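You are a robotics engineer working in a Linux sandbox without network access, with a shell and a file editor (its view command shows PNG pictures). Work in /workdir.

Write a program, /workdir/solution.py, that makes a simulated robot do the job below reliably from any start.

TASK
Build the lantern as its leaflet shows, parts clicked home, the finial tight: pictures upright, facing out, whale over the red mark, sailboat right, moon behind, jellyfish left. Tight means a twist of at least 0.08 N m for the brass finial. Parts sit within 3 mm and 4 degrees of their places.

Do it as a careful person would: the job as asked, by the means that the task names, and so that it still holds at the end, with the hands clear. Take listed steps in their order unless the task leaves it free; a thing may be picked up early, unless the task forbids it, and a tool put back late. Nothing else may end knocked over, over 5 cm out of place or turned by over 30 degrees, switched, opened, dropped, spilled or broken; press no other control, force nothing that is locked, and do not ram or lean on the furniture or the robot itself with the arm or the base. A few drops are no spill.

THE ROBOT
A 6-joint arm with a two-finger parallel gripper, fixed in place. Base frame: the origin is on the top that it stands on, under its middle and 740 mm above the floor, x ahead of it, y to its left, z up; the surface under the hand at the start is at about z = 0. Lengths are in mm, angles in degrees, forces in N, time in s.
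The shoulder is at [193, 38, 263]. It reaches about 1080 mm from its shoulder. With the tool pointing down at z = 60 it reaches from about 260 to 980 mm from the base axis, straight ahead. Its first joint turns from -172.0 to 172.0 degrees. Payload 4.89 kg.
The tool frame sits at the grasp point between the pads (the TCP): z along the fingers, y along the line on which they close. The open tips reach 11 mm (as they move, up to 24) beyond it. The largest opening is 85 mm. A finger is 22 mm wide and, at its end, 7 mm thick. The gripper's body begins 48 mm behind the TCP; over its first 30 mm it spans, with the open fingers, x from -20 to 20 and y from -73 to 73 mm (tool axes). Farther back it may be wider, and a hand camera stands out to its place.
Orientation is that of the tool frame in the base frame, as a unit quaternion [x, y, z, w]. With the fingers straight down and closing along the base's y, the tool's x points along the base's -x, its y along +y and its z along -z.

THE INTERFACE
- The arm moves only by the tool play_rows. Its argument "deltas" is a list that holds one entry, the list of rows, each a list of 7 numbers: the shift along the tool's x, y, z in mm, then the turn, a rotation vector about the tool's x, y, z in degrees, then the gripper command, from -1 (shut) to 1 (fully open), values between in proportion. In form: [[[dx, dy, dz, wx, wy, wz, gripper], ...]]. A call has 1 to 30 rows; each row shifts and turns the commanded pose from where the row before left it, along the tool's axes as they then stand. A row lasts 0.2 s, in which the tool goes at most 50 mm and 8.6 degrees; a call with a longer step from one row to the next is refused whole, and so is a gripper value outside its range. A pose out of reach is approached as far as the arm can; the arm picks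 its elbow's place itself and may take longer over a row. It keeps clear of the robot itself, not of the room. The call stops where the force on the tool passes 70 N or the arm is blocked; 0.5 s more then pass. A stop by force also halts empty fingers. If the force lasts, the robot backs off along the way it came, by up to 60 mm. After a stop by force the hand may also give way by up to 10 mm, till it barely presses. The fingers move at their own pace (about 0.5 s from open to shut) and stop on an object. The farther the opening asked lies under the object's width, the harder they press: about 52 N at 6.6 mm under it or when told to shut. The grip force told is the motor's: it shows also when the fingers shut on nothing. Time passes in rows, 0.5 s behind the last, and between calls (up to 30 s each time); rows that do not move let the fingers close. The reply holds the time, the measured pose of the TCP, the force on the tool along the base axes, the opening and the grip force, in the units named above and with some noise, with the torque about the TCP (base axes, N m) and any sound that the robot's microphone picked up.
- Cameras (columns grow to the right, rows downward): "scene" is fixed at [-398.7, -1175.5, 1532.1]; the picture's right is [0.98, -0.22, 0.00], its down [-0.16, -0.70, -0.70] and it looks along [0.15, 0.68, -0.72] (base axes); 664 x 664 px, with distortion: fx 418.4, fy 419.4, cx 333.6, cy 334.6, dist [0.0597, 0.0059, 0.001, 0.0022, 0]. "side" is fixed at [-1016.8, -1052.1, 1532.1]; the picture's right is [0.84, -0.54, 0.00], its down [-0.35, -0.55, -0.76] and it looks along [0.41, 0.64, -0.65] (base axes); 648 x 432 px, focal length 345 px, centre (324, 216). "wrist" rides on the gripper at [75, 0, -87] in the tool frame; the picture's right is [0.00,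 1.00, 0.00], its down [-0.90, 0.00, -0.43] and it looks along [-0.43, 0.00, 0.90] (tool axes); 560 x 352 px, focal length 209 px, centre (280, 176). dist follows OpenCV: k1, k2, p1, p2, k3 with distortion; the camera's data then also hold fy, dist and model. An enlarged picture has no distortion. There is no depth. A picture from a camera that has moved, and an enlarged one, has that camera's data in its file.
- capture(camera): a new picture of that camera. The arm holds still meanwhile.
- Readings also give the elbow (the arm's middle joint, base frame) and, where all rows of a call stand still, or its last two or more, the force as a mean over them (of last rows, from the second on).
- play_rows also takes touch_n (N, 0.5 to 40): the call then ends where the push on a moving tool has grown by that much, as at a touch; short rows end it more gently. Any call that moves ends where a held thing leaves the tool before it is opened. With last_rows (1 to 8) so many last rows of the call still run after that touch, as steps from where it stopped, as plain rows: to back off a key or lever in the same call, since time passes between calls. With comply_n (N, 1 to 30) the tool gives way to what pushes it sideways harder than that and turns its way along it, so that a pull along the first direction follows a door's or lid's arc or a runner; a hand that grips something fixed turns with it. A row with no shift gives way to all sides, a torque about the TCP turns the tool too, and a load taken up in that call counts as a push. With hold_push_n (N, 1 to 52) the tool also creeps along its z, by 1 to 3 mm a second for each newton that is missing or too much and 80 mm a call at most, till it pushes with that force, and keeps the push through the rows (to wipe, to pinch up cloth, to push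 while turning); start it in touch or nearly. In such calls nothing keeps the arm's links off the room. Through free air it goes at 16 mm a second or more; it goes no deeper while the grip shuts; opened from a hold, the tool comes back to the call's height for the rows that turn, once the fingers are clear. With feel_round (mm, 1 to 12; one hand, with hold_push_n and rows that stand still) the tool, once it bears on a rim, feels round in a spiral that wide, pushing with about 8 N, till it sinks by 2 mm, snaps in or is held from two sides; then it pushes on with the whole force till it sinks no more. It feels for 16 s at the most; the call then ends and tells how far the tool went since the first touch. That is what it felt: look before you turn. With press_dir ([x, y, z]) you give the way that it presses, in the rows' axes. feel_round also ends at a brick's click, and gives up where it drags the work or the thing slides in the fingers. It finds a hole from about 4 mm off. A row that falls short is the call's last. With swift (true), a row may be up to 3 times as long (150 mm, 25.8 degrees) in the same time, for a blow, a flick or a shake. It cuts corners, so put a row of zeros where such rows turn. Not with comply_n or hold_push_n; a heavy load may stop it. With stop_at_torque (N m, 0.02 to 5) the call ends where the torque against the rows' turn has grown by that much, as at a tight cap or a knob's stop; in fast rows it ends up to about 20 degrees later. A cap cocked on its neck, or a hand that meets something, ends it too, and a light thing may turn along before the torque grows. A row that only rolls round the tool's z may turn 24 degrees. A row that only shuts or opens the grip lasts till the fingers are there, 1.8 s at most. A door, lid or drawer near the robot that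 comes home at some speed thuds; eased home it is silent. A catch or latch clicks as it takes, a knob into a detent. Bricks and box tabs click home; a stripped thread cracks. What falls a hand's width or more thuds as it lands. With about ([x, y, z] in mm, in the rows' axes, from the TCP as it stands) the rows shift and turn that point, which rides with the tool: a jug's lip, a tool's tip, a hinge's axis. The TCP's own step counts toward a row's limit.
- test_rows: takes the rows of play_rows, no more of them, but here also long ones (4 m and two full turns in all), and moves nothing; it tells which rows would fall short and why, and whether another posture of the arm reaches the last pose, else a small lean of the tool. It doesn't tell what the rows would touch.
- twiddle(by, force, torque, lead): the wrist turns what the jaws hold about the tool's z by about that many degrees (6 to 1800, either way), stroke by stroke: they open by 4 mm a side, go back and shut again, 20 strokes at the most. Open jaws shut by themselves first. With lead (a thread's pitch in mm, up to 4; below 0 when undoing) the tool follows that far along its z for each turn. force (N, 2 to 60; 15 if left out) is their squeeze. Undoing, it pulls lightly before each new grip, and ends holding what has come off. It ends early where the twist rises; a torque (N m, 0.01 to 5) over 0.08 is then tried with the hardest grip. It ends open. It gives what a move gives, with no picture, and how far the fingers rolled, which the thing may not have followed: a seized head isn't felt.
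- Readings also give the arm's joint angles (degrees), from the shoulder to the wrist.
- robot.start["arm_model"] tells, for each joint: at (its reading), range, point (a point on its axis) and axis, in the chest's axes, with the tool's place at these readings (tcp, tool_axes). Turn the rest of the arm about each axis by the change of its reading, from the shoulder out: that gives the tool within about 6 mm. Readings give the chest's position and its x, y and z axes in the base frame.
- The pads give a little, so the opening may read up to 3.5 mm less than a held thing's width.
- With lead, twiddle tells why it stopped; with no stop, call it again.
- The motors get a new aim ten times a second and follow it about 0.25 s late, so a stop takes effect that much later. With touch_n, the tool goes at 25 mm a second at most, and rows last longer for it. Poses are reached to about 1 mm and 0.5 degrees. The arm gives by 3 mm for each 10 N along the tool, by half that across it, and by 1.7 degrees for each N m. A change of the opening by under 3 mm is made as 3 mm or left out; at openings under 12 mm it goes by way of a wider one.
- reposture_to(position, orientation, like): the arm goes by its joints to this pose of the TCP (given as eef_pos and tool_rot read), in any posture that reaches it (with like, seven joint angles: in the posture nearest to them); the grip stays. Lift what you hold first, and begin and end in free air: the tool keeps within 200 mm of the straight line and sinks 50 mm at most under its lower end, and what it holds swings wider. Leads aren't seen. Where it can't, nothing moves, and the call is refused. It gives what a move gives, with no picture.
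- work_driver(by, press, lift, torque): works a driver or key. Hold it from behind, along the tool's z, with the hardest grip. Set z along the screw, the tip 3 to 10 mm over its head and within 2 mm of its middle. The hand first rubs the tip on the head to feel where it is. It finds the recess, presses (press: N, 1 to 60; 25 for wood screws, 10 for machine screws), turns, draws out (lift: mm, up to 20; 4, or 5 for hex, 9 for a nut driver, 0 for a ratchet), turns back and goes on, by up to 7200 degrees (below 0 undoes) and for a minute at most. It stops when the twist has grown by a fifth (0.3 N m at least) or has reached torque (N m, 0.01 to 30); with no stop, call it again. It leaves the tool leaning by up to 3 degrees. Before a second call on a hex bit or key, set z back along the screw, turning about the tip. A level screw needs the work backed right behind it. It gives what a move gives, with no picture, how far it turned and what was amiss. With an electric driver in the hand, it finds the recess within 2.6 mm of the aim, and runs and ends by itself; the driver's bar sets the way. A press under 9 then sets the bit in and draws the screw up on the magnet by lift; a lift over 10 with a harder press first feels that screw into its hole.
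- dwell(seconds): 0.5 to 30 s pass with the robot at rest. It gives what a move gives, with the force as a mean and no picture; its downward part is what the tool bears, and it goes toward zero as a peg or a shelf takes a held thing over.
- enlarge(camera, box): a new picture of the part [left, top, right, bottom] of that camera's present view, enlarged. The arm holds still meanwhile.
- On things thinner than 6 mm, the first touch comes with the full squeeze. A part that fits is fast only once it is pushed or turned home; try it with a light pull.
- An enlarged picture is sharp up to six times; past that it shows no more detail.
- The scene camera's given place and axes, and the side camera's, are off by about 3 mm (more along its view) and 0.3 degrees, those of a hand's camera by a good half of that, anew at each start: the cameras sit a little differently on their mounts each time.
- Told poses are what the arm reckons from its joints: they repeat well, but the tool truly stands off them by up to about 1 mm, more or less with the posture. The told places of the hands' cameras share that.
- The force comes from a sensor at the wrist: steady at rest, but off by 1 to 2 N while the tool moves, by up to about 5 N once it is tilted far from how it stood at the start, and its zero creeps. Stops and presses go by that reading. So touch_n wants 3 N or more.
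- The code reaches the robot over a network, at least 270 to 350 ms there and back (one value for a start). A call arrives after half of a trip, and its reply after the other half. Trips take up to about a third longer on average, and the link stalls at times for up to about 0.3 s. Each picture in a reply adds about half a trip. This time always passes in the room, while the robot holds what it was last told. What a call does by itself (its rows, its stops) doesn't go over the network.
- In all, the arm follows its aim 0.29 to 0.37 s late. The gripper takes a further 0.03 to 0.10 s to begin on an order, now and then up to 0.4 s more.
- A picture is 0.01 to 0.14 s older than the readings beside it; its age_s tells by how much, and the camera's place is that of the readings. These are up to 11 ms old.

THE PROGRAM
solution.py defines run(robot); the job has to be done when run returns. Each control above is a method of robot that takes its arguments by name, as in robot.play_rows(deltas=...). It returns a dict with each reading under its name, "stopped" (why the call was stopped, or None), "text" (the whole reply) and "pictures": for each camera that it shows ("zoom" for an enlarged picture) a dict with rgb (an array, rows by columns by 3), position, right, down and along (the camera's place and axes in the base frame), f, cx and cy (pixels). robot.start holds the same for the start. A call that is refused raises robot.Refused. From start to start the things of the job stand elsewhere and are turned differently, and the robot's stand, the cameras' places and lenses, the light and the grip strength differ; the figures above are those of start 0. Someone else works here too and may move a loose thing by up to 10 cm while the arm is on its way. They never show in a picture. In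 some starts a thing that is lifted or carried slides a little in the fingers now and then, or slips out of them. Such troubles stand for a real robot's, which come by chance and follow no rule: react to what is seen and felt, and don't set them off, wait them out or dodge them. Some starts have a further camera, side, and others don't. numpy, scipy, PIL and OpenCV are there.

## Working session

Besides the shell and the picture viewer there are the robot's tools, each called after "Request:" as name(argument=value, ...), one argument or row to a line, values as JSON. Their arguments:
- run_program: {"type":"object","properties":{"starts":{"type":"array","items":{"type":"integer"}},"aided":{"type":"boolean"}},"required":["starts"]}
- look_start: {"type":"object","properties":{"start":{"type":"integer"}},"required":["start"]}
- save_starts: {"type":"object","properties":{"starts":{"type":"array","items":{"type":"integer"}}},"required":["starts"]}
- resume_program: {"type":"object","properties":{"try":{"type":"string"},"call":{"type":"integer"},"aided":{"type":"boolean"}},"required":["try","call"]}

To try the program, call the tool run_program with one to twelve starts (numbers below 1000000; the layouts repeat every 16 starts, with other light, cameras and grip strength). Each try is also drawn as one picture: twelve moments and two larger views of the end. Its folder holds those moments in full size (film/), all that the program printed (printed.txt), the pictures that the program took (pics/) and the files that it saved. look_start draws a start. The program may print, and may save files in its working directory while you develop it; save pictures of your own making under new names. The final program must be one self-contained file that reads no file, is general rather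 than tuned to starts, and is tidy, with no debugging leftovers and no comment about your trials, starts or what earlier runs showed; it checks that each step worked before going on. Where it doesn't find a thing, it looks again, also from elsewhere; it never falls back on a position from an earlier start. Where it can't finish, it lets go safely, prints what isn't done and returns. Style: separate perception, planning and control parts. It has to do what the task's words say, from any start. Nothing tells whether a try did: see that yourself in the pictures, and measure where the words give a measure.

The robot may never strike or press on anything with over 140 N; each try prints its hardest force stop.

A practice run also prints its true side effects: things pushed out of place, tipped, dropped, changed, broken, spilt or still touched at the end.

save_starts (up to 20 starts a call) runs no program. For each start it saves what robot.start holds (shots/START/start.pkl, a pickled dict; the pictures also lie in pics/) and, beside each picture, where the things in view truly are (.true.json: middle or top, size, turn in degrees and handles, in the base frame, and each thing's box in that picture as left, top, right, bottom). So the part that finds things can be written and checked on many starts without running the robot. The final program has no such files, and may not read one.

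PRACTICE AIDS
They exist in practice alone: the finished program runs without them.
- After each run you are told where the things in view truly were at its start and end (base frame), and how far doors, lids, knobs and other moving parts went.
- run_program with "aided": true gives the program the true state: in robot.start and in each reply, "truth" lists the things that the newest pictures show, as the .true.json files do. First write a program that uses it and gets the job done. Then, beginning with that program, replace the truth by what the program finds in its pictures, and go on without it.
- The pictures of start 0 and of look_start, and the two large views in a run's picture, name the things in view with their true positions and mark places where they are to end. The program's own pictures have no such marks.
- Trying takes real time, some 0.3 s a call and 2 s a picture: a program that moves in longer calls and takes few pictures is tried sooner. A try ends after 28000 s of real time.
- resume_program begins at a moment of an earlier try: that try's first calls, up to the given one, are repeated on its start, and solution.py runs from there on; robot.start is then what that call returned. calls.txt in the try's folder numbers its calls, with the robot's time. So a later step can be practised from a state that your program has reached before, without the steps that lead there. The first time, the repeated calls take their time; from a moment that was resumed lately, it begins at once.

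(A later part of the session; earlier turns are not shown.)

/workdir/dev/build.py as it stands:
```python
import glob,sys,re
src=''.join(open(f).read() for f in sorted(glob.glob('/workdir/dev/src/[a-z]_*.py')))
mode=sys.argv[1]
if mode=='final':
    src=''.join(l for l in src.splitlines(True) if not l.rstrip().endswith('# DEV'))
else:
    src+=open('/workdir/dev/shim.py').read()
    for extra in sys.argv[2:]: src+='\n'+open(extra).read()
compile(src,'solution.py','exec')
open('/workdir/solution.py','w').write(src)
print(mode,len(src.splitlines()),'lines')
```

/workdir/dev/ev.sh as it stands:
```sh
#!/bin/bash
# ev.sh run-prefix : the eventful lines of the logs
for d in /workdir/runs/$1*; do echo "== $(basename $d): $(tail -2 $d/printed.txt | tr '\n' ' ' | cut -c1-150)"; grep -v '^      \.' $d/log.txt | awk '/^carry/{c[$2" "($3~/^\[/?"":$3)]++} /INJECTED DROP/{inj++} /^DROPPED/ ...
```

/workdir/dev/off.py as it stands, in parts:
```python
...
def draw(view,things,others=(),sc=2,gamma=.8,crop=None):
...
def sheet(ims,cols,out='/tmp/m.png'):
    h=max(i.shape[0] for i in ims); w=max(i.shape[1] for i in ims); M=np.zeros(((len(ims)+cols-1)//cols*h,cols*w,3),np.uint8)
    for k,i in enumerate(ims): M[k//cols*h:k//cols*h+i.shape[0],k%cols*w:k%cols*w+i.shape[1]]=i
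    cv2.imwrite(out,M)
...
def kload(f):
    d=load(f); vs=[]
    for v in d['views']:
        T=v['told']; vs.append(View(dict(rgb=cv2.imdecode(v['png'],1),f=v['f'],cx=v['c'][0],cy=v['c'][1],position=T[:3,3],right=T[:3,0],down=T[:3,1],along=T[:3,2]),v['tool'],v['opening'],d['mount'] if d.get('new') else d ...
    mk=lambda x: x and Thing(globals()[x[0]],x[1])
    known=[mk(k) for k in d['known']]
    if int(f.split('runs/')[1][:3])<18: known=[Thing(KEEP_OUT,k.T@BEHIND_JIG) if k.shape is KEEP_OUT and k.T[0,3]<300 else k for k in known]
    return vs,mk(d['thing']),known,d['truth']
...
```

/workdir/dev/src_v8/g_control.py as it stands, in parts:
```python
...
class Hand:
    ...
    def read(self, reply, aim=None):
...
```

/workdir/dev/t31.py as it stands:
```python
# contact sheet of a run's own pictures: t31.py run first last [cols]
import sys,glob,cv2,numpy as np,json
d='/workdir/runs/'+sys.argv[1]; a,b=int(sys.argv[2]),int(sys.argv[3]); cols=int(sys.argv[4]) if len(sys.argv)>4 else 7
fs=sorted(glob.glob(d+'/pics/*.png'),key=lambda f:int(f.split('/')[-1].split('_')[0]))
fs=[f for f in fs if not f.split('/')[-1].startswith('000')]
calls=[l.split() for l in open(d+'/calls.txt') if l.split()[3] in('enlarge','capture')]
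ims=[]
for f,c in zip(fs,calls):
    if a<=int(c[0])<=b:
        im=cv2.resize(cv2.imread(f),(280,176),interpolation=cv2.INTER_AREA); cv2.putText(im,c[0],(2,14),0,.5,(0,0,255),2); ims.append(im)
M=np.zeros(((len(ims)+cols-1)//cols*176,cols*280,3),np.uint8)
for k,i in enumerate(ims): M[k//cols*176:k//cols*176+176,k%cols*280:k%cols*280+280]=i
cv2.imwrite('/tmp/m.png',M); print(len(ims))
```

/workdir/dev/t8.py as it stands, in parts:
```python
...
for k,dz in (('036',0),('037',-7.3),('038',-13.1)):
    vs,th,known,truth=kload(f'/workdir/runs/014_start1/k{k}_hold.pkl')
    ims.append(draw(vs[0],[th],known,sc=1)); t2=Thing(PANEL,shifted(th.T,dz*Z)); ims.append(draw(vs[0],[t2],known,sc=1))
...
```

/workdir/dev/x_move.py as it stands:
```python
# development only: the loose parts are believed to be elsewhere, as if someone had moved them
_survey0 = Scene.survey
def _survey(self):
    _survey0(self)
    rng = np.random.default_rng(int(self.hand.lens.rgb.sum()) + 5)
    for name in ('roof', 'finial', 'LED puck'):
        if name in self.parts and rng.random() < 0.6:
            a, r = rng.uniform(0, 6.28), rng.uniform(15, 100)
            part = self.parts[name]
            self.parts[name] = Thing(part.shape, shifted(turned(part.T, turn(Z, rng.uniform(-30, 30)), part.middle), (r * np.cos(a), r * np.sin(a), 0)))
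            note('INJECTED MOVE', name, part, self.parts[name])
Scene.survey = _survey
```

Request:
resume_program(
  try="030_start115",
  call=338,
  aided=true,
)

```text
start 115: the program ran to its end; ended at 860 s after 69 calls; force stops 0; side effects: none; picture: runs/032_start115/film.png
truly, at the start (base frame, mm): whale panel middle [200.0, -255.0, 53.0], turned -90.0 degrees; sailboat panel middle [310.0, -365.0, 53.0], turned -90.0 degrees; moon panel middle [200.0, -365.0, 53.0], turned -90.0 degrees; jellyfish panel middle [310.0, -255.0, 53.0], turned -90.0 degrees; lantern top frame middle [323.0, -620.0, 24.0], turned -90.0 degrees; led puck middle [138.0, -487.0, 19.0], turned 164.0 degrees; grooved post middle [307.0, -712.0, 63.0], turned -90.0 degrees; grooved post middle [307.0, -758.0, 63.0], turned -90.0 degrees; grooved post middle [353.0, -712.0, 63.0], turned -90.0 degrees; grooved post middle [353.0, -758.0, 63.0], turned -90.0 degrees; lantern roof middle [140.0, -803.0, 38.0], turned -121.0 degrees; brass finial middle [127.0, -570.0, 11.0], turned 93.0 degrees; lantern leaflet middle [534.0, -531.0, 133.0], turned -99.0 degrees; slotted jig plate middle [265.0, -490.0, 12.0], turned -90.0 degrees; lantern base middle [235.0, -490.0, 18.0], turned -90.0 degrees
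truly, at the end (base frame, mm): whale panel middle [194.0, -490.0, 71.0], turned -90.0 degrees; sailboat panel middle [310.0, -365.0, 53.0], turned -90.0 degrees; moon panel middle [200.0, -365.0, 53.0], turned -90.0 degrees; jellyfish panel middle [310.0, -255.0, 53.0], turned -90.0 degrees; lantern top frame middle [323.0, -620.0, 24.0], turned -90.0 degrees; led puck middle [235.0, -490.0, 28.0], turned 131.0 degrees; grooved post middle [194.0, -449.0, 70.0], turned -90.0 degrees; grooved post middle [195.0, -531.0, 70.0], turned 179.0 degrees; grooved post middle [276.0, -449.0, 70.0], turned -90.0 degrees; grooved post middle [277.0, -531.0, 70.0], turned -90.0 degrees; lantern roof middle [140.0, -804.0, 37.0], turned -121.0 degrees; brass finial middle [127.0, -570.0, 11.0], turned 93.0 degrees; lantern leaflet middle [534.0, -531.0, 133.0], turned -99.0 degrees; slotted jig plate middle [265.0, -490.0, 12.0], turned -90.0 degrees; lantern base middle [235.0, -490.0, 18.0], turned -90.0 degrees
Stopped: end of the test.
Not done: sailboat panel, moon panel, jellyfish panel, top frame, roof, finial
```

```bash
cd /workdir/dev; grep -v '^      \.' ../runs/032_start115/log.txt | grep -E '^(carry|TROUBLE|drag|STEP)' | cut -c1-130; cp -r src src_v8; python3 build.py dev x_drop.py x_move.py
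```

```text
STEP whale panel error 1.15 179.89
carry whale panel [275.7 -488.8 106.0 y-0.0 t0.0] tool <275.7 -488.8 151.0 lean0 roll9>
STEP whale panel error 82.32 179.97
carry whale panel [193.9 -489.3 71.0 y-179.8 t0.0] tool <193.9 -489.3 116.0 lean0 roll-0>
STEP whale panel error 0.85 0.21
dev 2270 lines
```

Request:
run_program(
  starts=[119,120,121,122,123,124,125,126],
  aided=true,
)

```text
start 119: the program ran to its end; ended at 1287 s after 531 calls; force stops 0; side effects: none; picture: runs/033_start119/film.png
truly, at the start (base frame, mm): whale panel middle [200.0, -255.0, 53.0], turned -90.0 degrees; sailboat panel middle [310.0, -365.0, 53.0], turned -90.0 degrees; moon panel middle [200.0, -365.0, 53.0], turned -90.0 degrees; jellyfish panel middle [310.0, -255.0, 53.0], turned -90.0 degrees; lantern top frame middle [323.0, -620.0, 24.0], turned -90.0 degrees; led puck middle [137.0, -470.0, 18.0], turned -165.0 degrees; grooved post middle [307.0, -712.0, 63.0], turned -90.0 degrees; grooved post middle [307.0, -758.0, 63.0], turned -90.0 degrees; grooved post middle [353.0, -712.0, 63.0], turned -90.0 degrees; grooved post middle [353.0, -758.0, 63.0], turned -90.0 degrees; lantern roof middle [182.0, -803.0, 38.0], turned -36.0 degrees; brass finial middle [109.0, -582.0, 9.0], turned -18.0 degrees; lantern base middle [235.0, -490.0, 18.0], turned -90.0 degrees; slotted jig plate middle [265.0, -490.0, 12.0], turned -90.0 degrees; lantern leaflet middle [537.0, -489.0, 133.0], turned -94.0 degrees
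truly, at the end (base frame, mm): whale panel middle [194.0, -489.0, 71.0], turned -91.0 degrees; sailboat panel middle [234.0, -530.0, 71.0], turned -1.0 degrees; moon panel middle [277.0, -491.0, 71.0], turned 89.0 degrees; jellyfish panel middle [236.0, -449.0, 71.0], turned 179.0 degrees; lantern top frame middle [235.0, -490.0, 121.0], turned -90.0 degrees; led puck middle [235.0, -490.0, 28.0], turned -168.0 degrees; grooved post middle [195.0, -448.0, 70.0], turned -91.0 degrees; grooved post middle [194.0, -530.0, 70.0], turned -91.0 degrees; grooved post middle [277.0, -449.0, 70.0], turned -91.0 degrees; grooved post middle [276.0, -531.0, 70.0], turned -91.0 degrees; lantern roof middle [235.0, -490.0, 149.0], turned 0.0 degrees; brass finial middle [235.0, -490.0, 181.0], turned 146.0 degrees; lantern base middle [235.0, -490.0, 18.0], turned -91.0 degrees; slotted jig plate middle [265.0, -490.0, 12.0], turned -90.0 degrees; lantern leaflet middle [537.0, -489.0, 133.0], turned -94.0 degrees
The moon panel left the fingers; looking for it.
The top frame left the fingers; looking for it.
The lantern is built.

start 120: the program ran to its end; ended at 1271 s after 540 calls; force stops 0; side effects: none; picture: runs/033_start120/film.png
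truly, at the start (base frame, mm): whale panel middle [200.0, -255.0, 53.0], turned -90.0 degrees; sailboat panel middle [310.0, -365.0, 53.0], turned -90.0 degrees; moon panel middle [200.0, -365.0, 53.0], turned -90.0 degrees; jellyfish panel middle [310.0, -255.0, 53.0], turned -90.0 degrees; lantern top frame middle [323.0, -620.0, 24.0], turned -90.0 degrees; led puck middle [150.0, -638.0, 21.0], turned -102.0 degrees; grooved post middle [307.0, -712.0, 63.0], turned -90.0 degrees; grooved post middle [307.0, -758.0, 63.0], turned -90.0 degrees; grooved post middle [353.0, -712.0, 63.0], turned -90.0 degrees; grooved post middle [353.0, -758.0, 63.0], turned -90.0 degrees; lantern roof middle [207.0, -769.0, 40.0], turned 97.0 degrees; brass finial middle [224.0, -669.0, 21.0], turned -152.0 degrees; lantern base middle [235.0, -490.0, 18.0], turned -90.0 degrees
truly, at the end (base frame, mm): whale panel middle [194.0, -489.0, 71.0], turned -90.0 degrees; sailboat panel middle [234.0, -530.0, 71.0], turned 0.0 degrees; moon panel middle [275.0, -489.0, 71.0], turned 90.0 degrees; jellyfish panel middle [234.0, -448.0, 71.0], turned -180.0 degrees; lantern top frame middle [234.0, -489.0, 121.0], turned -89.0 degrees; led puck middle [234.0, -489.0, 28.0], turned -101.0 degrees; grooved post middle [193.0, -448.0, 70.0], turned -90.0 degrees; grooved post middle [193.0, -530.0, 70.0], turned -90.0 degrees; grooved post middle [275.0, -448.0, 70.0], turned -90.0 degrees; grooved post middle [275.0, -530.0, 70.0], turned -90.0 degrees; lantern roof middle [234.0, -489.0, 149.0], turned 91.0 degrees; brass finial middle [234.0, -489.0, 181.0], turned -137.0 degrees; lantern base middle [234.0, -489.0, 18.0], turned -90.0 degrees; slotted jig plate middle [265.0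, -490.0, 12.0], turned -90.0 degrees; lantern leaflet middle [563.0, -478.0, 133.0], turned -89.0 degrees
The LED puck left the fingers; looking for it.
The top frame left the fingers; looking for it.
The finial left the fingers; looking for it.
The lantern is built.

start 121: the program ran to its end; ended at 1379 s after 586 calls; force stops 0; side effects: none; picture: runs/033_start121/film.png
truly, at the start (base frame, mm): whale panel middle [200.0, -255.0, 53.0], turned -90.0 degrees; sailboat panel middle [310.0, -365.0, 53.0], turned -90.0 degrees; moon panel middle [200.0, -365.0, 53.0], turned -90.0 degrees; jellyfish panel middle [310.0, -255.0, 53.0], turned -90.0 degrees; lantern top frame middle [323.0, -620.0, 24.0], turned -90.0 degrees; led puck middle [225.0, -605.0, 21.0], turned -90.0 degrees; grooved post middle [307.0, -712.0, 63.0], turned -90.0 degrees; grooved post middle [307.0, -758.0, 63.0], turned -90.0 degrees; grooved post middle [353.0, -712.0, 63.0], turned -90.0 degrees; grooved post middle [353.0, -758.0, 63.0], turned -90.0 degrees; lantern roof middle [140.0, -802.0, 38.0], turned -105.0 degrees; brass finial middle [175.0, -579.0, 21.0], turned -29.0 degrees; lantern leaflet middle [511.0, -537.0, 133.0], turned -89.0 degrees; slotted jig plate middle [265.0, -490.0, 12.0], turned -90.0 degrees; lantern base middle [235.0, -490.0, 18.0], turned -90.0 degrees
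truly, at the end (base frame, mm): whale panel middle [194.0, -488.0, 71.0], turned -92.0 degrees; sailboat panel middle [234.0, -530.0, 71.0], turned -1.0 degrees; moon panel middle [276.0, -491.0, 71.0], turned 89.0 degrees; jellyfish panel middle [236.0, -449.0, 71.0], turned 179.0 degrees; lantern top frame middle [235.0, -489.0, 121.0], turned -91.0 degrees; led puck middle [235.0, -490.0, 28.0], turned -91.0 degrees; grooved post middle [195.0, -448.0, 70.0], turned -91.0 degrees; grooved post middle [193.0, -530.0, 70.0], turned -91.0 degrees; grooved post middle [275.0, -532.0, 70.0], turned -91.0 degrees; lantern roof middle [235.0, -489.0, 149.0], turned -91.0 degrees; brass finial middle [235.0, -489.0, 181.0], turned -33.0 degrees; lantern base middle [235.0, -490.0, 18.0], turned -91.0 degrees; slotted jig plate middle [265.0, -490.0, 12.0], turned -90.0 degrees; lantern leaflet middle [511.0, -537.0, 133.0], turned -89.0 degrees
The post 3 left the fingers; looking for it.
The top frame left the fingers; looking for it.
The finial left the fingers; looking for it.
The lantern is built.

start 122: the program ran to its end; ended at 1135 s after 544 calls; force stops 0; side effects: none; picture: runs/033_start122/film.png
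truly, at the start (base frame, mm): whale panel middle [200.0, -255.0, 53.0], turned -90.0 degrees; sailboat panel middle [310.0, -365.0, 53.0], turned -90.0 degrees; moon panel middle [200.0, -365.0, 53.0], turned -90.0 degrees; jellyfish panel middle [310.0, -255.0, 53.0], turned -90.0 degrees; lantern top frame middle [323.0, -620.0, 24.0], turned -90.0 degrees; led puck middle [223.0, -591.0, 21.0], turned -170.0 degrees; grooved post middle [307.0, -712.0, 63.0], turned -90.0 degrees; grooved post middle [307.0, -758.0, 63.0], turned -90.0 degrees; grooved post middle [353.0, -712.0, 63.0], turned -90.0 degrees; grooved post middle [353.0, -758.0, 63.0], turned -90.0 degrees; lantern roof middle [187.0, -692.0, 40.0], turned 0.0 degrees; brass finial middle [167.0, -605.0, 21.0], turned -90.0 degrees; lantern base middle [235.0, -490.0, 18.0], turned -90.0 degrees; slotted jig plate middle [265.0, -490.0, 12.0], turned -90.0 degrees
truly, at the end (base frame, mm): whale panel middle [193.0, -490.0, 71.0], turned -90.0 degrees; sailboat panel middle [234.0, -531.0, 71.0], turned 0.0 degrees; moon panel middle [276.0, -489.0, 71.0], turned 90.0 degrees; jellyfish panel middle [235.0, -449.0, 71.0], turned 180.0 degrees; lantern top frame middle [234.0, -490.0, 121.0], turned -90.0 degrees; led puck middle [234.0, -490.0, 28.0], turned -178.0 degrees; grooved post middle [193.0, -449.0, 70.0], turned -90.0 degrees; grooved post middle [193.0, -531.0, 70.0], turned -90.0 degrees; grooved post middle [275.0, -449.0, 70.0], turned -90.0 degrees; grooved post middle [275.0, -531.0, 70.0], turned -91.0 degrees; lantern roof middle [183.0, -632.0, 51.0], turned 33.0 degrees; brass finial middle [146.0, -609.0, 20.0], turned -66.0 degrees; lantern leaflet middle [521.0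, -460.0, 133.0], turned -88.0 degrees; lantern base middle [234.0, -490.0, 18.0], turned -90.0 degrees; slotted jig plate middle [265.0, -490.0, 12.0], turned -90.0 degrees
The LED puck left the fingers; looking for it.
The post 2 left the fingers; looking for it.
The jellyfish panel left the fingers; looking for it.
The top frame left the fingers; looking for it.
The roof left the fingers; looking for it.
Stopped: the roof is nowhere to be seen.
Not done: roof, finial

start 123: the program ran to its end; ended at 1120 s after 531 calls; force stops 0; side effects: none; picture: runs/033_start123/film.png
truly, at the start (base frame, mm): whale panel middle [200.0, -255.0, 53.0], turned -90.0 degrees; sailboat panel middle [310.0, -365.0, 53.0], turned -90.0 degrees; moon panel middle [200.0, -365.0, 53.0], turned -90.0 degrees; jellyfish panel middle [310.0, -255.0, 53.0], turned -90.0 degrees; lantern top frame middle [323.0, -620.0, 24.0], turned -90.0 degrees; led puck middle [229.0, -659.0, 21.0], turned 165.0 degrees; grooved post middle [307.0, -712.0, 63.0], turned -90.0 degrees; grooved post middle [307.0, -758.0, 63.0], turned -90.0 degrees; grooved post middle [353.0, -712.0, 63.0], turned -90.0 degrees; grooved post middle [353.0, -758.0, 63.0], turned -90.0 degrees; lantern roof middle [191.0, -796.0, 39.0], turned 142.0 degrees; brass finial middle [127.0, -642.0, 11.0], turned 81.0 degrees; lantern base middle [235.0, -490.0, 18.0], turned -90.0 degrees; slotted jig plate middle [265.0, -490.0, 12.0], turned -90.0 degrees
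truly, at the end (base frame, mm): whale panel middle [193.0, -489.0, 71.0], turned -90.0 degrees; sailboat panel middle [234.0, -530.0, 71.0], turned 0.0 degrees; moon panel middle [275.0, -489.0, 71.0], turned 90.0 degrees; jellyfish panel middle [234.0, -449.0, 71.0], turned -180.0 degrees; lantern top frame middle [286.0, -525.0, 85.0], turned -78.0 degrees; led puck middle [234.0, -488.0, 28.0], turned 168.0 degrees; grooved post middle [193.0, -448.0, 70.0], turned -90.0 degrees; grooved post middle [193.0, -530.0, 70.0], turned -90.0 degrees; grooved post middle [275.0, -448.0, 70.0], turned -90.0 degrees; grooved post middle [275.0, -530.0, 70.0], turned -90.0 degrees; lantern roof middle [191.0, -797.0, 39.0], turned 142.0 degrees; brass finial middle [127.0, -642.0, 11.0], turned 81.0 degrees; lantern leaflet middle [523.0, -504.0, 133.0], turned -93.0 degrees; lantern base middle [234.0, -489.0, 18.0], turned -90.0 degrees; slotted jig plate middle [265.0, -490.0, 12.0], turned -90.0 degrees
The sailboat panel left the fingers; looking for it.
The top frame left the fingers; looking for it.
Stopped: the top frame is nowhere to be seen.
Not done: top frame, roof, finial

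start 124: the program ran to its end; ended at 1371 s after 652 calls; force stops 0; side effects: none; picture: runs/033_start124/film.png
truly, at the start (base frame, mm): whale panel middle [200.0, -255.0, 53.0], turned -90.0 degrees; sailboat panel middle [310.0, -365.0, 53.0], turned -90.0 degrees; moon panel middle [200.0, -365.0, 53.0], turned -90.0 degrees; jellyfish panel middle [310.0, -255.0, 53.0], turned -90.0 degrees; lantern top frame middle [323.0, -620.0, 24.0], turned -90.0 degrees; led puck middle [225.0, -605.0, 21.0], turned -90.0 degrees; grooved post middle [307.0, -712.0, 63.0], turned -90.0 degrees; grooved post middle [307.0, -758.0, 63.0], turned -90.0 degrees; grooved post middle [353.0, -712.0, 63.0], turned -90.0 degrees; grooved post middle [353.0, -758.0, 63.0], turned -90.0 degrees; lantern roof middle [164.0, -783.0, 40.0], turned -38.0 degrees; brass finial middle [120.0, -659.0, 11.0], turned 75.0 degrees; lantern base middle [235.0, -490.0, 18.0], turned -90.0 degrees; slotted jig plate middle [265.0, -490.0, 12.0], turned -90.0 degrees
truly, at the end (base frame, mm): whale panel middle [193.0, -491.0, 71.0], turned -90.0 degrees; sailboat panel middle [234.0, -531.0, 71.0], turned 0.0 degrees; moon panel middle [275.0, -490.0, 71.0], turned 90.0 degrees; jellyfish panel middle [234.0, -449.0, 71.0], turned -180.0 degrees; lantern top frame middle [234.0, -490.0, 121.0], turned -90.0 degrees; led puck middle [234.0, -490.0, 28.0], turned -90.0 degrees; grooved post middle [193.0, -450.0, 70.0], turned -90.0 degrees; grooved post middle [193.0, -532.0, 70.0], turned -90.0 degrees; grooved post middle [275.0, -449.0, 70.0], turned 90.0 degrees; grooved post middle [275.0, -531.0, 70.0], turned -90.0 degrees; lantern roof middle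 [180.0, -675.0, 33.0], turned -8.0 degrees; brass finial middle [117.0, -676.0, 11.0], turned -90.0 degrees; lantern base middle [234.0, -490.0, 18.0], turned -90.0 degrees
The post 1 left the fingers; looking for it.
The post 2 left the fingers; looking for it.
The post 4 left the fingers; looking for it.
The whale panel left the fingers; looking for it.
The sailboat panel left the fingers; looking for it.
The top frame left the fingers; looking for it.
The roof left the fingers; looking for it.
Stopped: there is no way to get hold of the roof.
Not done: roof, finial

start 125: the program ran to its end; ended at 975 s after 461 calls; force stops 0; side effects: none; picture: runs/033_start125/film.png
truly, at the start (base frame, mm): whale panel middle [200.0, -255.0, 53.0], turned -90.0 degrees; sailboat panel middle [310.0, -365.0, 53.0], turned -90.0 degrees; moon panel middle [200.0, -365.0, 53.0], turned -90.0 degrees; jellyfish panel middle [310.0, -255.0, 53.0], turned -90.0 degrees; lantern top frame middle [323.0, -620.0, 24.0], turned -90.0 degrees; led puck middle [225.0, -605.0, 21.0], turned -90.0 degrees; grooved post middle [307.0, -712.0, 63.0], turned -90.0 degrees; grooved post middle [307.0, -758.0, 63.0], turned -90.0 degrees; grooved post middle [353.0, -712.0, 63.0], turned -90.0 degrees; grooved post middle [353.0, -758.0, 63.0], turned -90.0 degrees; lantern roof middle [210.0, -722.0, 40.0], turned -90.0 degrees; brass finial middle [165.0, -637.0, 21.0], turned 98.0 degrees; lantern leaflet middle [556.0, -514.0, 133.0], turned -88.0 degrees; slotted jig plate middle [265.0, -490.0, 12.0], turned -90.0 degrees; lantern base middle [235.0, -490.0, 18.0], turned -90.0 degrees
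truly, at the end (base frame, mm): whale panel middle [240.0, -489.0, 41.0], turned 141.0 degrees; sailboat panel middle [310.0, -365.0, 53.0], turned -90.0 degrees; moon panel middle [200.0, -365.0, 53.0], turned -90.0 degrees; jellyfish panel middle [310.0, -255.0, 53.0], turned -90.0 degrees; lantern top frame middle [327.0, -621.0, 24.0], turned -90.0 degrees; led puck middle [235.0, -489.0, 28.0], turned -10.0 degrees; grooved post middle [194.0, -448.0, 70.0], turned -90.0 degrees; grooved post middle [193.0, -530.0, 70.0], turned -90.0 degrees; grooved post middle [276.0, -448.0, 70.0], turned -90.0 degrees; grooved post middle [275.0, -530.0, 70.0], turned -90.0 degrees; lantern roof middle [210.0, -723.0, 40.0], turned -91.0 degrees; brass finial middle [165.0, -637.0, 21.0], turned 98.0 degrees; lantern base middle [235.0, -489.0, 18.0], turned -90.0 degrees; slotted jig plate middle [265.0, -490.0, 12.0], turned -90.0 degrees; lantern leaflet middle [556.0, -514.0, 133.0], turned -88.0 degrees
The LED puck left the fingers; looking for it.
The post 4 left the fingers; looking for it.
Stopped: there is no way to get hold of the whale panel.
Not done: whale panel, sailboat panel, moon panel, jellyfish panel, top frame, roof, finial

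start 126: the program ran to its end; ended at 2745 s after 1263 calls; force stops 0; side effects: none; picture: runs/033_start126/film.png
truly, at the start (base frame, mm): whale panel middle [200.0, -255.0, 53.0], turned -90.0 degrees; sailboat panel middle [310.0, -365.0, 53.0], turned -90.0 degrees; moon panel middle [200.0, -365.0, 53.0], turned -90.0 degrees; jellyfish panel middle [310.0, -255.0, 53.0], turned -90.0 degrees; lantern top frame middle [323.0, -620.0, 24.0], turned -90.0 degrees; led puck middle [225.0, -605.0, 21.0], turned -90.0 degrees; grooved post middle [307.0, -712.0, 63.0], turned -90.0 degrees; grooved post middle [307.0, -758.0, 63.0], turned -90.0 degrees; grooved post middle [353.0, -712.0, 63.0], turned -90.0 degrees; grooved post middle [353.0, -758.0, 63.0], turned -90.0 degrees; lantern roof middle [138.0, -780.0, 39.0], turned 31.0 degrees; brass finial middle [167.0, -605.0, 21.0], turned -90.0 degrees; lantern base middle [235.0, -490.0, 18.0], turned -90.0 degrees; slotted jig plate middle [265.0, -490.0, 12.0], turned -90.0 degrees
truly, at the end (base frame, mm): whale panel middle [194.0, -489.0, 71.0], turned -91.0 degrees; sailboat panel middle [235.0, -531.0, 71.0], turned -1.0 degrees; moon panel middle [276.0, -491.0, 71.0], turned 88.0 degrees; jellyfish panel middle [236.0, -449.0, 71.0], turned 179.0 degrees; lantern top frame middle [235.0, -490.0, 121.0], turned 89.0 degrees; led puck middle [235.0, -490.0, 28.0], turned -83.0 degrees; grooved post middle [195.0, -448.0, 70.0], turned -92.0 degrees; grooved post middle [193.0, -530.0, 70.0], turned -91.0 degrees; grooved post middle [277.0, -450.0, 70.0], turned -91.0 degrees; grooved post middle [275.0, -532.0, 70.0], turned -91.0 degrees; lantern roof middle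 [235.0, -490.0, 149.0], turned -1.0 degrees; brass finial middle [235.0, -490.0, 181.0], turned -124.0 degrees; lantern base middle [235.0, -490.0, 18.0], turned -91.0 degrees; slotted jig plate middle [265.0, -490.0, 12.0], turned -90.0 degrees; lantern leaflet middle [517.0, -483.0, 133.0], turned -91.0 degrees
The LED puck left the fingers; looking for it.
The sailboat panel left the fingers; looking for it.
The sailboat panel left the fingers; looking for it.
The moon panel left the fingers; looking for it.
The moon panel left the fingers; looking for it.
The top frame left the fingers; looking for it.
The roof left the fingers; looking for it.
The finial left the fingers; looking for it.
The lantern is built.
```

```bash
cd /workdir/dev; cp final_v1.py ../solution.py; ./ev.sh 033 | cut -c1-140; cd ../runs/033_start125; awk '/^carry whale/{f=1} f' log.txt | cut -c1-170 | head -40
```

```text
== 033_start119: The top frame left the fingers; looking for it. The lantern is built. 
   drops 2 injected 2 searches 2 | carries moon panel:2 top frame:2 LED puck:2 finial :3
== 033_start120: The finial left the fingers; looking for it. The lantern is built. 
   examine LED puck 0.04 [188.1 -730.4 55.4 y119.0 t90.0] guess [187.8 -716.8 21.1 y92.1 t3.1]
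   drops 3 injected 3 searches 4 | carries top frame:2 LED puck:2 finial :3
== 033_start121: The finial left the fingers; looking for it. The lantern is built. 
   examine LED puck 0.07 [250.7 -536.4 38.5 y-138.4 t180.0] guess [235.7 -529.5 20.6 y159.4 t2.0]
   examine roof 0.03 [128.1 -815.9 40.0 y81.8 t0.0] guess [114.5 -842.2 38.6 y68.1 t14.0]
   drops 3 injected 3 searches 5 | carries post 3:3 top frame:2 finial :4
== 033_start122: Stopped: the roof is nowhere to be seen. Not done: roof, finial 
   examine roof 0.04 [137.4 -725.8 36.4 y134.6 t150.0] guess [118.6 -741.0 40.3 y113.0 t0.0]
   drops 5 injected 4 searches 10 | carries post 2:2 jellyfish panel:3 top frame:2 LED puck:2
== 033_start123: Stopped: the top frame is nowhere to be seen. Not done: top frame, roof, finial 
   TROUBLE LED puck the fingers did not get hold of the LED puck
   examine LED puck 0.02 [267.9 -653.1 48.8 y-87.1 t90.0] guess [229.4 -658.9 20.3 y-180.0 t0.0]
   examine top frame 0.04 [396.8 -651.9 98.8 y-110.2 t0.0] guess [361.3 -660.3 67.1 y-82.3 t65.5]
   examine top frame 0.25 [283.6 -507.7 82.2 y125.6 t92.2] guess [282.0 -506.3 81.8 y125.8 t90.0]
   examine top frame 0.12 [515.1 -665.6 269.4 y71.6 t0.0] guess [527.7 -683.0 4.5 y78.2 t0.0]
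   examine top frame 0.21 [494.1 -679.1 259.0 y-105.5 t0.0] guess [492.6 -678.6 25.5 y-104.4 t17.3]
   examine top frame 0.24 [495.1 -672.3 252.4 y-96.3 t0.0] guess [494.2 -676.2 4.5 y-100.4 t0.0]
   drops 2 injected 2 searches 7 | carries sailboat panel:3 LED puck:2
== 033_start124: Stopped: there is no way to get hold of the roof. Not done: roof, finial 
   examine LED puck 0.14 [153.2 -615.3 29.9 y59.9 t90.0] guess [156.4 -608.2 20.3 y-50.4 t0.0]
   examine roof 0.04 [217.1 -777.8 33.0 y66.0 t135.0] guess [228.5 -769.3 40.2 y42.3 t0.0]
   drops 7 injected 7 searches 9 | carries post 1:3 post 2:2 post 4:2 top frame:2 whale panel:2 sailboat panel:4
== 033_start125: Stopped: there is no way to get hold of the whale panel. Not done: whale panel, sailboat panel, moon panel, jellyfish panel
   TROUBLE LED puck the LED puck is no longer where it was
   examine LED puck 0.19 [248.4 -611.5 29.8 y145.4 t90.0] guess [236.5 -604.8 20.7 y-7.2 t180.0]
   examine whale panel 0.06 [196.5 -496.8 123.8 y-145.3 t90.0] guess [193.7 -500.1 124.3 y-179.9 t0.3]
   examine whale panel 0.47 [310.2 -610.7 29.6 y-90.0 t90.0] guess [310.2 -610.1 29.5 y-90.1 t90.0]
   examine whale panel 0.39 [252.5 -605.6 70.1 y-18.0 t155.4] guess [262.5 -607.0 69.1 y-4.3 t163.5]
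   examine whale panel 0.46 [310.1 -608.2 29.6 y90.0 t90.0] guess [310.6 -605.3 29.4 y90.0 t90.0]
   examine whale panel 0.44 [254.1 -589.6 68.3 y-179.9 t23.4] guess [249.2 -610.2 68.0 y158.3 t150.5]
   examine whale panel 0.40 [137.6 -301.9 52.2 y-179.7 t7.9] guess [127.1 -304.8 44.8 y-154.1 t164.7]
   examine whale panel 0.51 [146.8 -410.8 58.5 y179.8 t1.8] guess [125.9 -411.7 50.0 y143.3 t164.5]
   drops 2 injected 2 searches 7 | carries post 4:2 LED puck:5
== 033_start126: The finial left the fingers; looking for it. The lantern is built. 
   examine LED puck 0.14 [256.4 -535.3 47.8 y-41.9 t90.0] guess [279.3 -536.4 20.7 y172.0 t2.5]
   examine moon panel 0.32 [200.4 -365.1 52.4 y0.2 t0.0] guess [200.2 -365.0 53.4 y179.9 t0.2]
   make room jellyfish panel [310.0 -364.6 52.9 y-0.0 t0.0]
   make room jellyfish panel [200.0 -364.5 52.9 y-0.0 t0.0]
   make room jellyfish panel [200.0 -254.5 52.9 y138.0 t180.0]
   TROUBLE sailboat panel the part would not go in
   examine jellyfish panel 0.12 [199.9 -364.2 52.9 y0.0 t0.0] guess [200.6 -367.6 64.9 y-37.8 t173.3]
   examine moon panel 0.46 [64.2 -416.1 1.5 y13.1 t90.0] guess [63.5 -416.2 4.4 y13.5 t87.2]
   examine moon panel 0.35 [73.8 -414.3 4.4 y13.1 t90.0] guess [93.1 -406.5 45.5 y13.9 t15.7]
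   drag top frame <287.5 -562.6 83.7 lean0 roll9> (-21.65 -12.50 0.00)
   examine top frame 0.07 [249.5 -542.0 126.5 y-71.6 t0.0] guess [266.0 -547.4 44.4 y-78.4 t0.0]
   drag top frame <319.2 -533.0 139.2 lean0 roll-167> (-12.50 -21.65 0.00)
   examine top frame 0.08 [261.3 -531.5 44.4 y-113.6 t0.0] guess [278.6 -554.1 31.5 y47.7 t0.0]
   examine top frame 0.19 [371.5 -511.6 77.2 y140.9 t58.1] guess [371.6 -501.6 68.5 y104.6 t78.5]
   drag top frame <319.0 -533.4 136.3 lean0 roll58> (-12.50 -21.65 0.00)
   examine top frame 0.05 [283.2 -547.3 41.4 y-117.2 t0.0] guess [279.1 -554.9 31.5 y-132.5 t0.0]
   examine top frame 0.07 [129.2 -504.2 69.7 y88.5 t62.8] guess [112.4 -496.6 60.2 y86.4 t72.5]
   examine top frame 0.06 [177.4 -456.8 44.4 y-95.9 t0.0] guess [178.4 -454.6 94.7 y-96.3 t84.0]
   examine top frame 0.00 [485.8 -644.5 263.6 y-122.5 t0.0] guess [488.6 -650.9 4.5 y-104.4 t0.0]
   examine top frame 0.12 [490.0 -655.6 256.3 y-105.0 t0.0] guess [490.2 -655.0 25.3 y-104.3 t19.5]
   examine roof 0.15 [98.8 -747.3 32.8 y-136.6 t169.1] guess [85.6 -737.5 40.8 y-163.7 t11.0]
   examine finial 0.00 [123.3 -577.6 12.0 y0.0 t0.0] guess [161.6 -578.2 21.0 y-26.2 t0.0]
   drops 8 injected 6 searches 23 | carries roof :2 moon panel:3 top frame:3 sailboat panel:3 LED puck:2 finial :4
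carry whale panel [193.6 -489.2 71.0 y180.0 t0.0] tool <193.6 -489.2 116.0 lean0 roll-0>
      . 699.50 <199.8 -254.8 143.0 lean0 roll1> (-0.09 -0.13 -0.30) F [-0.4, 0.5, 0.7] T [-0.12, -0.06, 0.01] o 21.30 g 0.00  
      .  pic (0.54 -1.47 -0.08)
pick whale panel 0.92 [199.9 -254.8 53.3 y-179.9 t0.0] tool <199.9 -254.7 98.3 lean0 roll1> 21
   truth whale panel [200.0, -255.0, 53.0] -90.00 0 # 40
      . 702.30 <199.8 -255.1 133.6 lean0 roll1> (-0.08 -0.38 0.27) F [0.0, 0.6, 0.9] T [-0.13, 0.01, 0.03] o 21.30 g 0.00  
      . 704.80 <200.0 -255.0 98.1 lean0 roll1> (0.10 0.02 -0.07) F [-0.1, 1.0, 0.7] T [-0.18, -0.02, 0.03] o 21.30 g 0.20  
      . 706.20 <200.0 -254.9 98.2 lean0 roll1> (0.10 0.12 0.03) F [-0.1, 3.1, 5.5] T [-0.19, 0.0, 0.01] o 2.80 g 52.40  
      . 708.50 <199.8 -254.6 117.7 lean0 roll1> (-0.10 0.41 -0.47) F [-0.2, 0.6, -0.1] T [-0.11, -0.01, -0.01] o 2.80 g 51.50  
      . 714.30 <193.6 -488.6 227.4 lean1 roll-0> (-0.01 0.98 1.49) F [0.5, 4.1, 2.6] T [0.22, 0.01, 0.01] o 2.80 g 52.30  
      .  pic (0.16 -1.45 0.26)
hold 0.48 [193.3 -488.0 182.6 y-180.0 t0.4] (0.31 -0.60 88.83) prior (0.34 0.00 88.88) (0.23 -0.01 0.09)
   truth whale panel [194.0, -454.0, 176.0] -89.00 51 # 41
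      .  pic (0.26 -1.53 0.33)
support base 0.74 [234.5 -490.0 18.0 y-0.1 t0.0] by (-0.07 -0.74 0.00)
      . 718.60 <193.2 -490.4 217.4 lean0 roll-0> (-0.59 -0.17 2.54) F [-0.2, 1.8, 6.1] T [0.32, -0.06, 0.03] o 2.80 g 52.10  
      . 720.10 <194.0 -490.7 215.6 lean0 roll-0> (0.14 0.06 0.24) F [-0.3, 2.2, 6.0] T [0.22, 0.03, 0.04] o 2.80 g 51.50  
lower (0, 0) (-0.15 0.02 99.75)
      . 725.00 <194.7 -491.1 202.1 lean0 roll-0> (0.00 0.00 0.00) F [-0.6, 0.8, 0.0] T [-0.14, -0.1, 0.02] o 2.80 g 52.00 stopped in row 20: the force on the tool changed
sink 86.25 stopped in row 20: t
      . 726.10 <194.8 -491.0 201.6 lean0 roll-0> (0.14 0.27 2.50) F [-0.5, 0.3, 4.8] T [0.16, -0.07, 0.0] o 2.80 g 52.30  
      . 727.20 <194.7 -491.3 201.2 lean0 roll0> (0.06 0.20 4.26) F [0.2, 1.0, 8.7] T [0.21, 0.01, 0.02] o 2.80 g 52.90  
      . 728.30 <194.7 -491.7 200.6 lean0 roll0> (0.00 -0.06 4.66) F [-0.1, 0.2, 9.3] T [0.25, 0.0, 0.03] o 2.80 g 52.00  
      . 729.40 <194.8 -492.3 199.4 lean0 roll0> (0.08 -0.42 4.46) F [0.1, -0.1, 10.1] T [0.27, 0.03, 0.02] o 2.80 g 52.00  
      . 730.50 <194.5 -491.2 199.1 lean0 roll-0> (-0.28 0.98 3.05) F [0.1, 0.9, 5.7] T [0.13, -0.03, 0.01] o 2.80 g 52.40  
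      . 732.00 <194.7 -491.4 197.7 lean0 roll-0> (0.00 0.00 0.00) F [0.4, 0.6, 0.1] T [-0.14, 0.05, 0.0] o 2.80 g 52.50 stopped in row 3: the force on the tool changed by
sink 81.85 stopped in row 3: th
      . 733.10 <194.6 -492.0 197.0 lean0 roll-0> (-0.18 -0.41 2.30) F [-0.8, 1.1, 4.8] T [0.02, -0.1, 0.01] o 2.80 g 52.10  
      . 734.30 <194.6 -492.5 196.0 lean0 roll-0> (-0.12 -0.78 4.30) F [-0.6, 0.7, 11.1] T [0.27, -0.05, 0.01] o 2.80 g 52.40  
      . 735.40 <194.8 -492.9 195.4 lean0 roll-0> (0.19 -1.30 5.77) F [-1.0, -0.6, 13.1] T [0.23, -0.04, 0.03] o 2.80 g 52.30  
      . 736.50 <194.2 -493.0 194.1 lean0 roll-0> (-0.26 -1.27 5.94) F [0.5, -1.1, 13.4] T [0.23, 0.01, 0.01] o 2.80 g 52.50  
      . 737.60 <194.5 -493.1 193.9 lean0 roll-0> (-0.06 -0.94 3.74) F [-0.1, 0.2, 7.9] T [0.13, 0.07, 0.04] o 2.80 g 52.70  
      . 739.00 <194.9 -492.6 192.8 lean0 roll-0> (0.00 0.00 0.00) F [-0.1, 0.4, 0.1] T [-0.11, -0.01, 0.0] o 2.80 g 52.20 stopped in row 3: the force on the tool changed 
sink 76.94 stopped in row 3: th
      . 740.20 <194.0 -492.6 191.8 lean0 roll-0> (-0.92 0.22 2.00) F [0.4, 0.4, 2.2] T [-0.05, 0.06, 0.01] o 2.80 g 52.20  
      . 741.30 <194.9 -493.1 191.0 lean1 roll-0> (-0.11 -0.07 4.20) F [-1.2, 0.5, 10.6] T [0.22, 0.05, 0.07] o 2.80 g 52.10  
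      . 742.50 <194.6 -494.2 189.8 lean1 roll-0> (-0.30 -0.96 5.22) F [-0.4, -1.3, 13.5] T [0.26, 0.05, 0.04] o 2.80 g 52.20  
      . 743.50 <194.6 -494.4 189.2 lean1 roll-0> (-0.23 -0.94 5.97) F [-0.8, -1.3, 12.8] T [0.26, 0.02, 0.04] o 2.80 g 52.70  
      . 744.70 <194.7 -494.3 188.8 lean0 roll-0> (-0.07 -0.37 3.73) F [-0.8, -1.0, 9.2] T [0.13, 0.03, 0.04] o 2.80 g 52.80  
      . 745.80 <194.7 -494.2 188.5 lean1 roll-0> (-0.00 0.14 2.56) F [-0.4, 0.7, 6.6] T [0.11, -0.01, 0.02] o 2.80 g 51.80  
```

```bash
cd /workdir/dev; grep -n "def measure_held" -A32 src/*.py | cut -d- -f3- | cut -c1-130; sed -n 20,38p off.py | cut -c1-220; grep -n " 708.5\| 714\.\| 715\." ../runs/030_start115/calls.txt >/dev/null; awk '$2>707 && $2<722' ../runs/033_start125/calls.txt; python3 t31.py 033_start125 300 360 4; grep -h "^hold" ../runs/0[12]*/log.txt ../runs/03[03]*/log.txt | awk '{print $2}' | sort -n | awk '{a[NR]=$1} END{print NR, a[1],a[2],a[3],a[5],a[10],a[int(NR*.05)],a[int(NR*.25)],a[int(NR*.5)]}'
```

```text
src/d_search.py:214:def measure_held(held, view, others, downs):
    """The pose of a held part, which may have slid along one of the downs or turned between the pads."""
    axes, pads = view.tool[:3, :3], apply(view.tool, (0, 0, 16))

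    def evidence(thing):
        _, rates, offsets, weights = match_edges(thing, view, 0.5, others)
        telling = 1 - (unit(rates) @ axes[:, 1]) ** 2
        near = np.exp(-(offsets / max(1.0, 0.45 * view.scale(thing.middle))) ** 2)
        return telling @ ((weights > 0) * near - 0.3) / (telling.sum() + 5)

    def refined(T, reach):
        return fit(Thing(held.shape, T), [view], (0.3, 0.7, 0.3, 0.3, 0.2, 0.3), reach, others, axes, pads)

    kept = refined(held.T, 1.2)
    starts = [shifted(held.T, aside * axes[:, 0] + axes[:, 1] * ((kept.middle - held.middle) @ axes[:, 1]))
              for aside in (0, -0.7, 0.7)]
    moves = [(0.03 * (way > 1) + 0.002 * way, shifted(T, way * down))
             for T in starts for down in downs for way in np.arange(-1, 17, 0.75)]
    moves += [(0.08 + 0.003 * abs(angle), turned(T, turn(axes[:, 1], angle), pads))
              for T in starts for angle in np.arange(-12, 12.1, 0.75)]
    moves.sort(key=lambda move: move[0] - evidence(Thing(held.shape, move[1])))
    options = [(doubt, refined(T, 0.6)) for doubt, T in moves[:5]]
    score, best = max(((evidence(thing) - doubt, thing) for doubt, thing in options), key=lambda pair: pair[0])
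    return best if score > max(0.04, evidence(kept) + 0.06) else kept


def search_base(view):
    """Looks for the base in its jig, starting from each red spot. Returns its agreement and pose."""
    clues = Clues(view, BASE, ())
    count, _, stats, centres = cv2.connectedComponentsWithStats(clues.marks.astype(np.uint8))
    marks = view.at_height(centres[1:] + 0.5, PLATE_HEIGHT + BASE_HEIGHT)
    marks = [mark for mark, area in zip(marks, stats[1:, cv2.CC_STAT_AREA])
             if 20 < area / view.scale(mark) ** 2 < 900 and 250 < np.hypot(*mark[:2]) < 1000]
    for k,i in enumerate(ims): M[k//cols*h:k//cols*h+i.shape[0],k%cols*w:k%cols*w+i.shape[1]]=i
    cv2.imwrite(out,M)
def desc(th): return f'{np.round(th.middle,2)} yaw {yaw_of(th.T):.2f} tilt {tilt_of(th.T):.2f}'
def note(*a): pass
def kload(f):
    d=load(f); vs=[]
    for v in d['views']:
        T=v['told']; vs.append(View(dict(rgb=cv2.imdecode(v['png'],1),f=v['f'],cx=v['c'][0],cy=v['c'][1],position=T[:3,3],right=T[:3,0],down=T[:3,1],along=T[:3,2]),v['tool'],v['opening'],d['mount'] if d.get('new') else d
    mk=lambda x: x and Thing(globals()[x[0]],x[1])
    known=[mk(k) for k in d['known']]
    if int(f.split('runs/')[1][:3])<18: known=[Thing(KEEP_OUT,k.T@BEHIND_JIG) if k.shape is KEEP_OUT and k.T[0,3]<300 else k for k in known]
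    return vs,mk(d['thing']),known,d['truth']
def nominal():
    T=upright([235,-490,9]); P={'base':Thing(BASE,T),'top frame':Thing(FRAME,T@pose(FRAME_REST))}
    for k,h in enumerate(POST_HOLES): P[f'post {k+1}']=Thing(POST,T@pose(h))
    for n,h in zip(('whale','jellyfish','moon','sailboat'),PANEL_SLOTS): P[n+' panel']=Thing(PANEL,T@upright(h,180))
    return Thing(JIG,T),P
def tdesc(x): return f'<{x[0,3]:.1f} {x[1,3]:.1f} {x[2,3]:.1f} lean{lean_of(x):.0f} roll{roll_of(x):.0f} cam{x[2,0]:+.1f}>'
import json
332 708.5 s play_rows
333 714.3 s play_rows
334 714.6 s enlarge
335 715.9 s enlarge
336 718.6 s play_rows
337 720.1 s play_rows
7
776 0.07 0.10 0.19 0.23 0.37 0.47 0.72 0.78
```

```bash
cd /workdir/dev; cat > t34.py <<'E'
exec(open('/workdir/dev/off.py').read())
ims=[]
for f in sys.argv[1:]:
    f=glob.glob('/workdir/runs/'+f+'*')[0]
    vs,th,known,truth=kload(f); ims.append(draw(vs[0],[th],known,sc=1,gamma=.7))
sheet(ims,3)
E
ls ../runs/033_start119/*hold* | sed -n 6,8p; python3 t34.py 033_start125/k041 $(ls ../runs/033_start119/*hold* | sed -n '7p;8p' | sed 's#../runs/##; s#_hold.pkl##'); grep -H "^hold" ../runs/0[12]*/log.txt ../runs/03[03]*/log.txt | awk '$2<0.55' | sed 's#../runs/##; s#/log.txt:hold##' | awk '{print $1,$2,$3,$4,$5}' | awk '$5>165 && $5<195' | tail -20
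```

```text
../runs/033_start119/k024_hold.pkl
../runs/033_start119/k028_hold.pkl
../runs/033_start119/k034_hold.pkl
017_start8 0.42 [234.5 -533.2 180.7
017_start8 0.38 [231.2 -534.0 176.0
017_start8 0.38 [231.6 -533.4 176.9
017_start8 0.40 [233.0 -534.1 175.6
017_start8 0.40 [235.1 -533.0 176.0
017_start8 0.46 [234.2 -531.1 176.4
017_start8 0.41 [233.4 -532.3 176.3
017_start8 0.42 [235.3 -533.6 175.1
017_start8 0.40 [233.1 -533.4 175.5
017_start8 0.41 [235.5 -532.5 175.1
017_start8 0.52 [228.8 -532.1 176.3
017_start8 0.36 [234.6 -535.3 165.9
017_start8 0.37 [226.2 -530.2 175.8
017_start8 0.53 [231.1 -529.8 176.6
017_start8 0.52 [228.4 -531.4 176.7
017_start8 0.51 [229.7 -534.2 175.8
017_start8 0.49 [231.9 -528.4 176.7
021_start10 0.54 [234.7 -529.1 180.6
022_start109 0.40 [234.6 -529.6 169.3
033_start125 0.48 [193.3 -488.0 182.6
```

View /tmp/m.png

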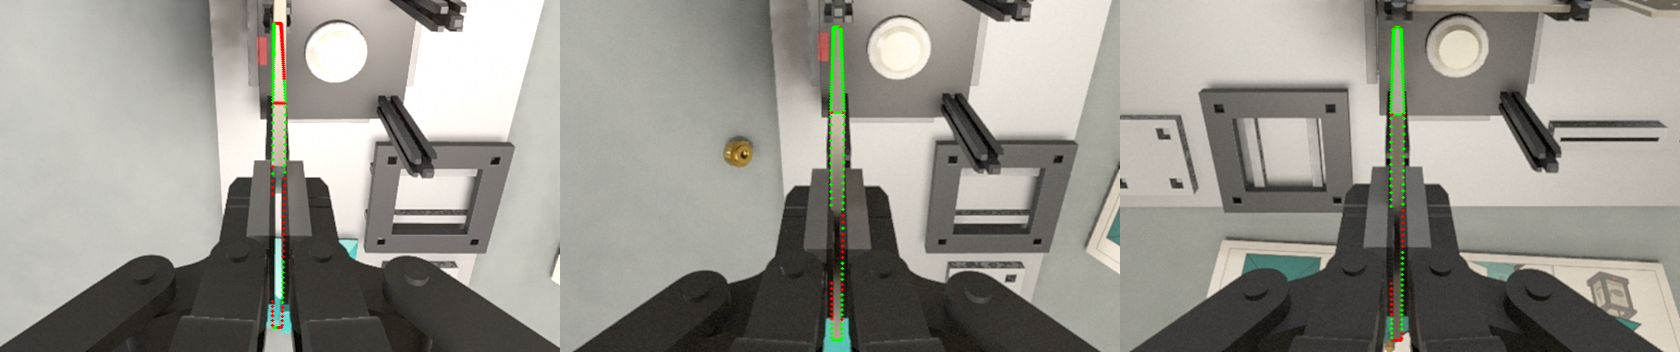

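```bash
cd /workdir/runs; python3 - <<'E'
import glob,re,numpy as np
n=0
for f in sorted(glob.glob('0*/log.txt')):
    if int(f[:3])<17: continue
    L=[l for l in open(f) if not l.startswith('      .')]; first=False
    for i,l in enumerate(L):
        if l.startswith('pick'): first=True; name=l[5:20]
        if l.startswith('hold') and first:
            first=False; n+=1
            m=re.match(r'hold (\S+) \[(\S+) (\S+) (\S+) y\S+ t(\S+)\] \((.*?)\) prior \((.*?)\) \((.*?)\)',l)
            if not m: continue
            held=np.array(m.group(2,3,4),float); a,b,r=(np.array(m[k].split(),float) for k in (6,7,8))
            t=re.match(r'\s+truth .*?\[(.*?)\] (\S+) (\S+)',L[i+1]); e=np.array(t[1].split(','),float)-held if t else np.zeros(3)
            if np.linalg.norm(a-b)>3.5 or np.linalg.norm(e)>4: print(f[:12],name,m[1],'slid',(a-b).round(1),'turn',r.round(0),'truth-held',e.round(0),t and t[3])
print(n)
E
grep -h -A3 "^DROPPED" 022_*/log.txt 020*/log.txt 021*/log.txt 2>/dev/null | grep DROPPED | wc -l
```

```text
017_start5/l post 2 0.74 [95 0.71 slid [ 3.5 -0.2 -3.1] turn [ 0.  3. -0.] truth-held [ 0. -1.  0.] 0
017_start5/l post 2 0.66 [97 0.78 slid [-3.3  0.4 -2.2] turn [-0. -2. -0.] truth-held [ 0.  0. -0.] 1
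017_start8/l sailboat panel  0.42 slid [ 3.2 -0.3 -0.1] turn [-0.  3. -0.] truth-held [14.  1. -2.] 1
019_start104 whale panel 0.9 0.87 slid [-0.7 -0.4  6.4] turn [ 0. -0.  0.] truth-held [0. 1. 1.] 0
022_start108 sailboat panel  0.77 slid [-0.5  0.   5.7] turn [-0.  0. -0.] truth-held [ 0. -1.  0.] 0
022_start109 sailboat panel  0.40 slid [9.5 0.2 6.4] turn [-0.  0.  0.] truth-held [-41.  41. -98.] 0
022_start110 post 1 0.88 [35 0.78 slid [ 0.6  0.3 15.5] turn [ 0.  0. -0.] truth-held [ 1. -1. -2.] 0
022_start110 sailboat panel  0.10 slid [ 0.  -0.2  0. ] turn [ 0. -0. -0.] truth-held [  6.  56. -14.] 90
030_start113 post 3 0.75 [23 0.69 slid [0.2 0.  3.6] turn [ 0.  3. -0.] truth-held [-0.  0. -1.] 87
030_start118 moon panel 0.91 0.79 slid [ 0.1 -0.1  6.5] turn [ 0. -0.  0.] truth-held [-0. -1. -0.] 0
033_start120 whale panel 0.8 0.77 slid [-0.6  0.   5.6] turn [-0.  0. -0.] truth-held [-0.  0.  0.] 0
033_start122 whale panel 0.8 0.75 slid [-0.  -0.   6.5] turn [-0. -0. -0.] truth-held [ 0.  1. -0.] 0
033_start122 moon panel 0.91 0.73 slid [-0.6  0.1  5.7] turn [-0.  0. -0.] truth-held [-0. -0.  0.] 0
033_start124 jellyfish panel 0.77 slid [-0.4  0.1 13.3] turn [-0.  0.  0.] truth-held [ 0. -1.  1.] 0
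033_start124 top frame 0.88  0.86 slid [-0.3  0.3  5.8] turn [ 0. -0.  0.] truth-held [-0. -1. -0.] 0
033_start125 whale panel 0.9 0.48 slid [-0.  -0.6 -0. ] turn [ 0. -0.  0.] truth-held [ 1. 34. -7.] 51
033_start126 finial 0.73 [22 0.87 slid [-2.2  0.2  3.2] turn [-0. -0. -0.] truth-held [3. 2. 2.] 86
440
26
```

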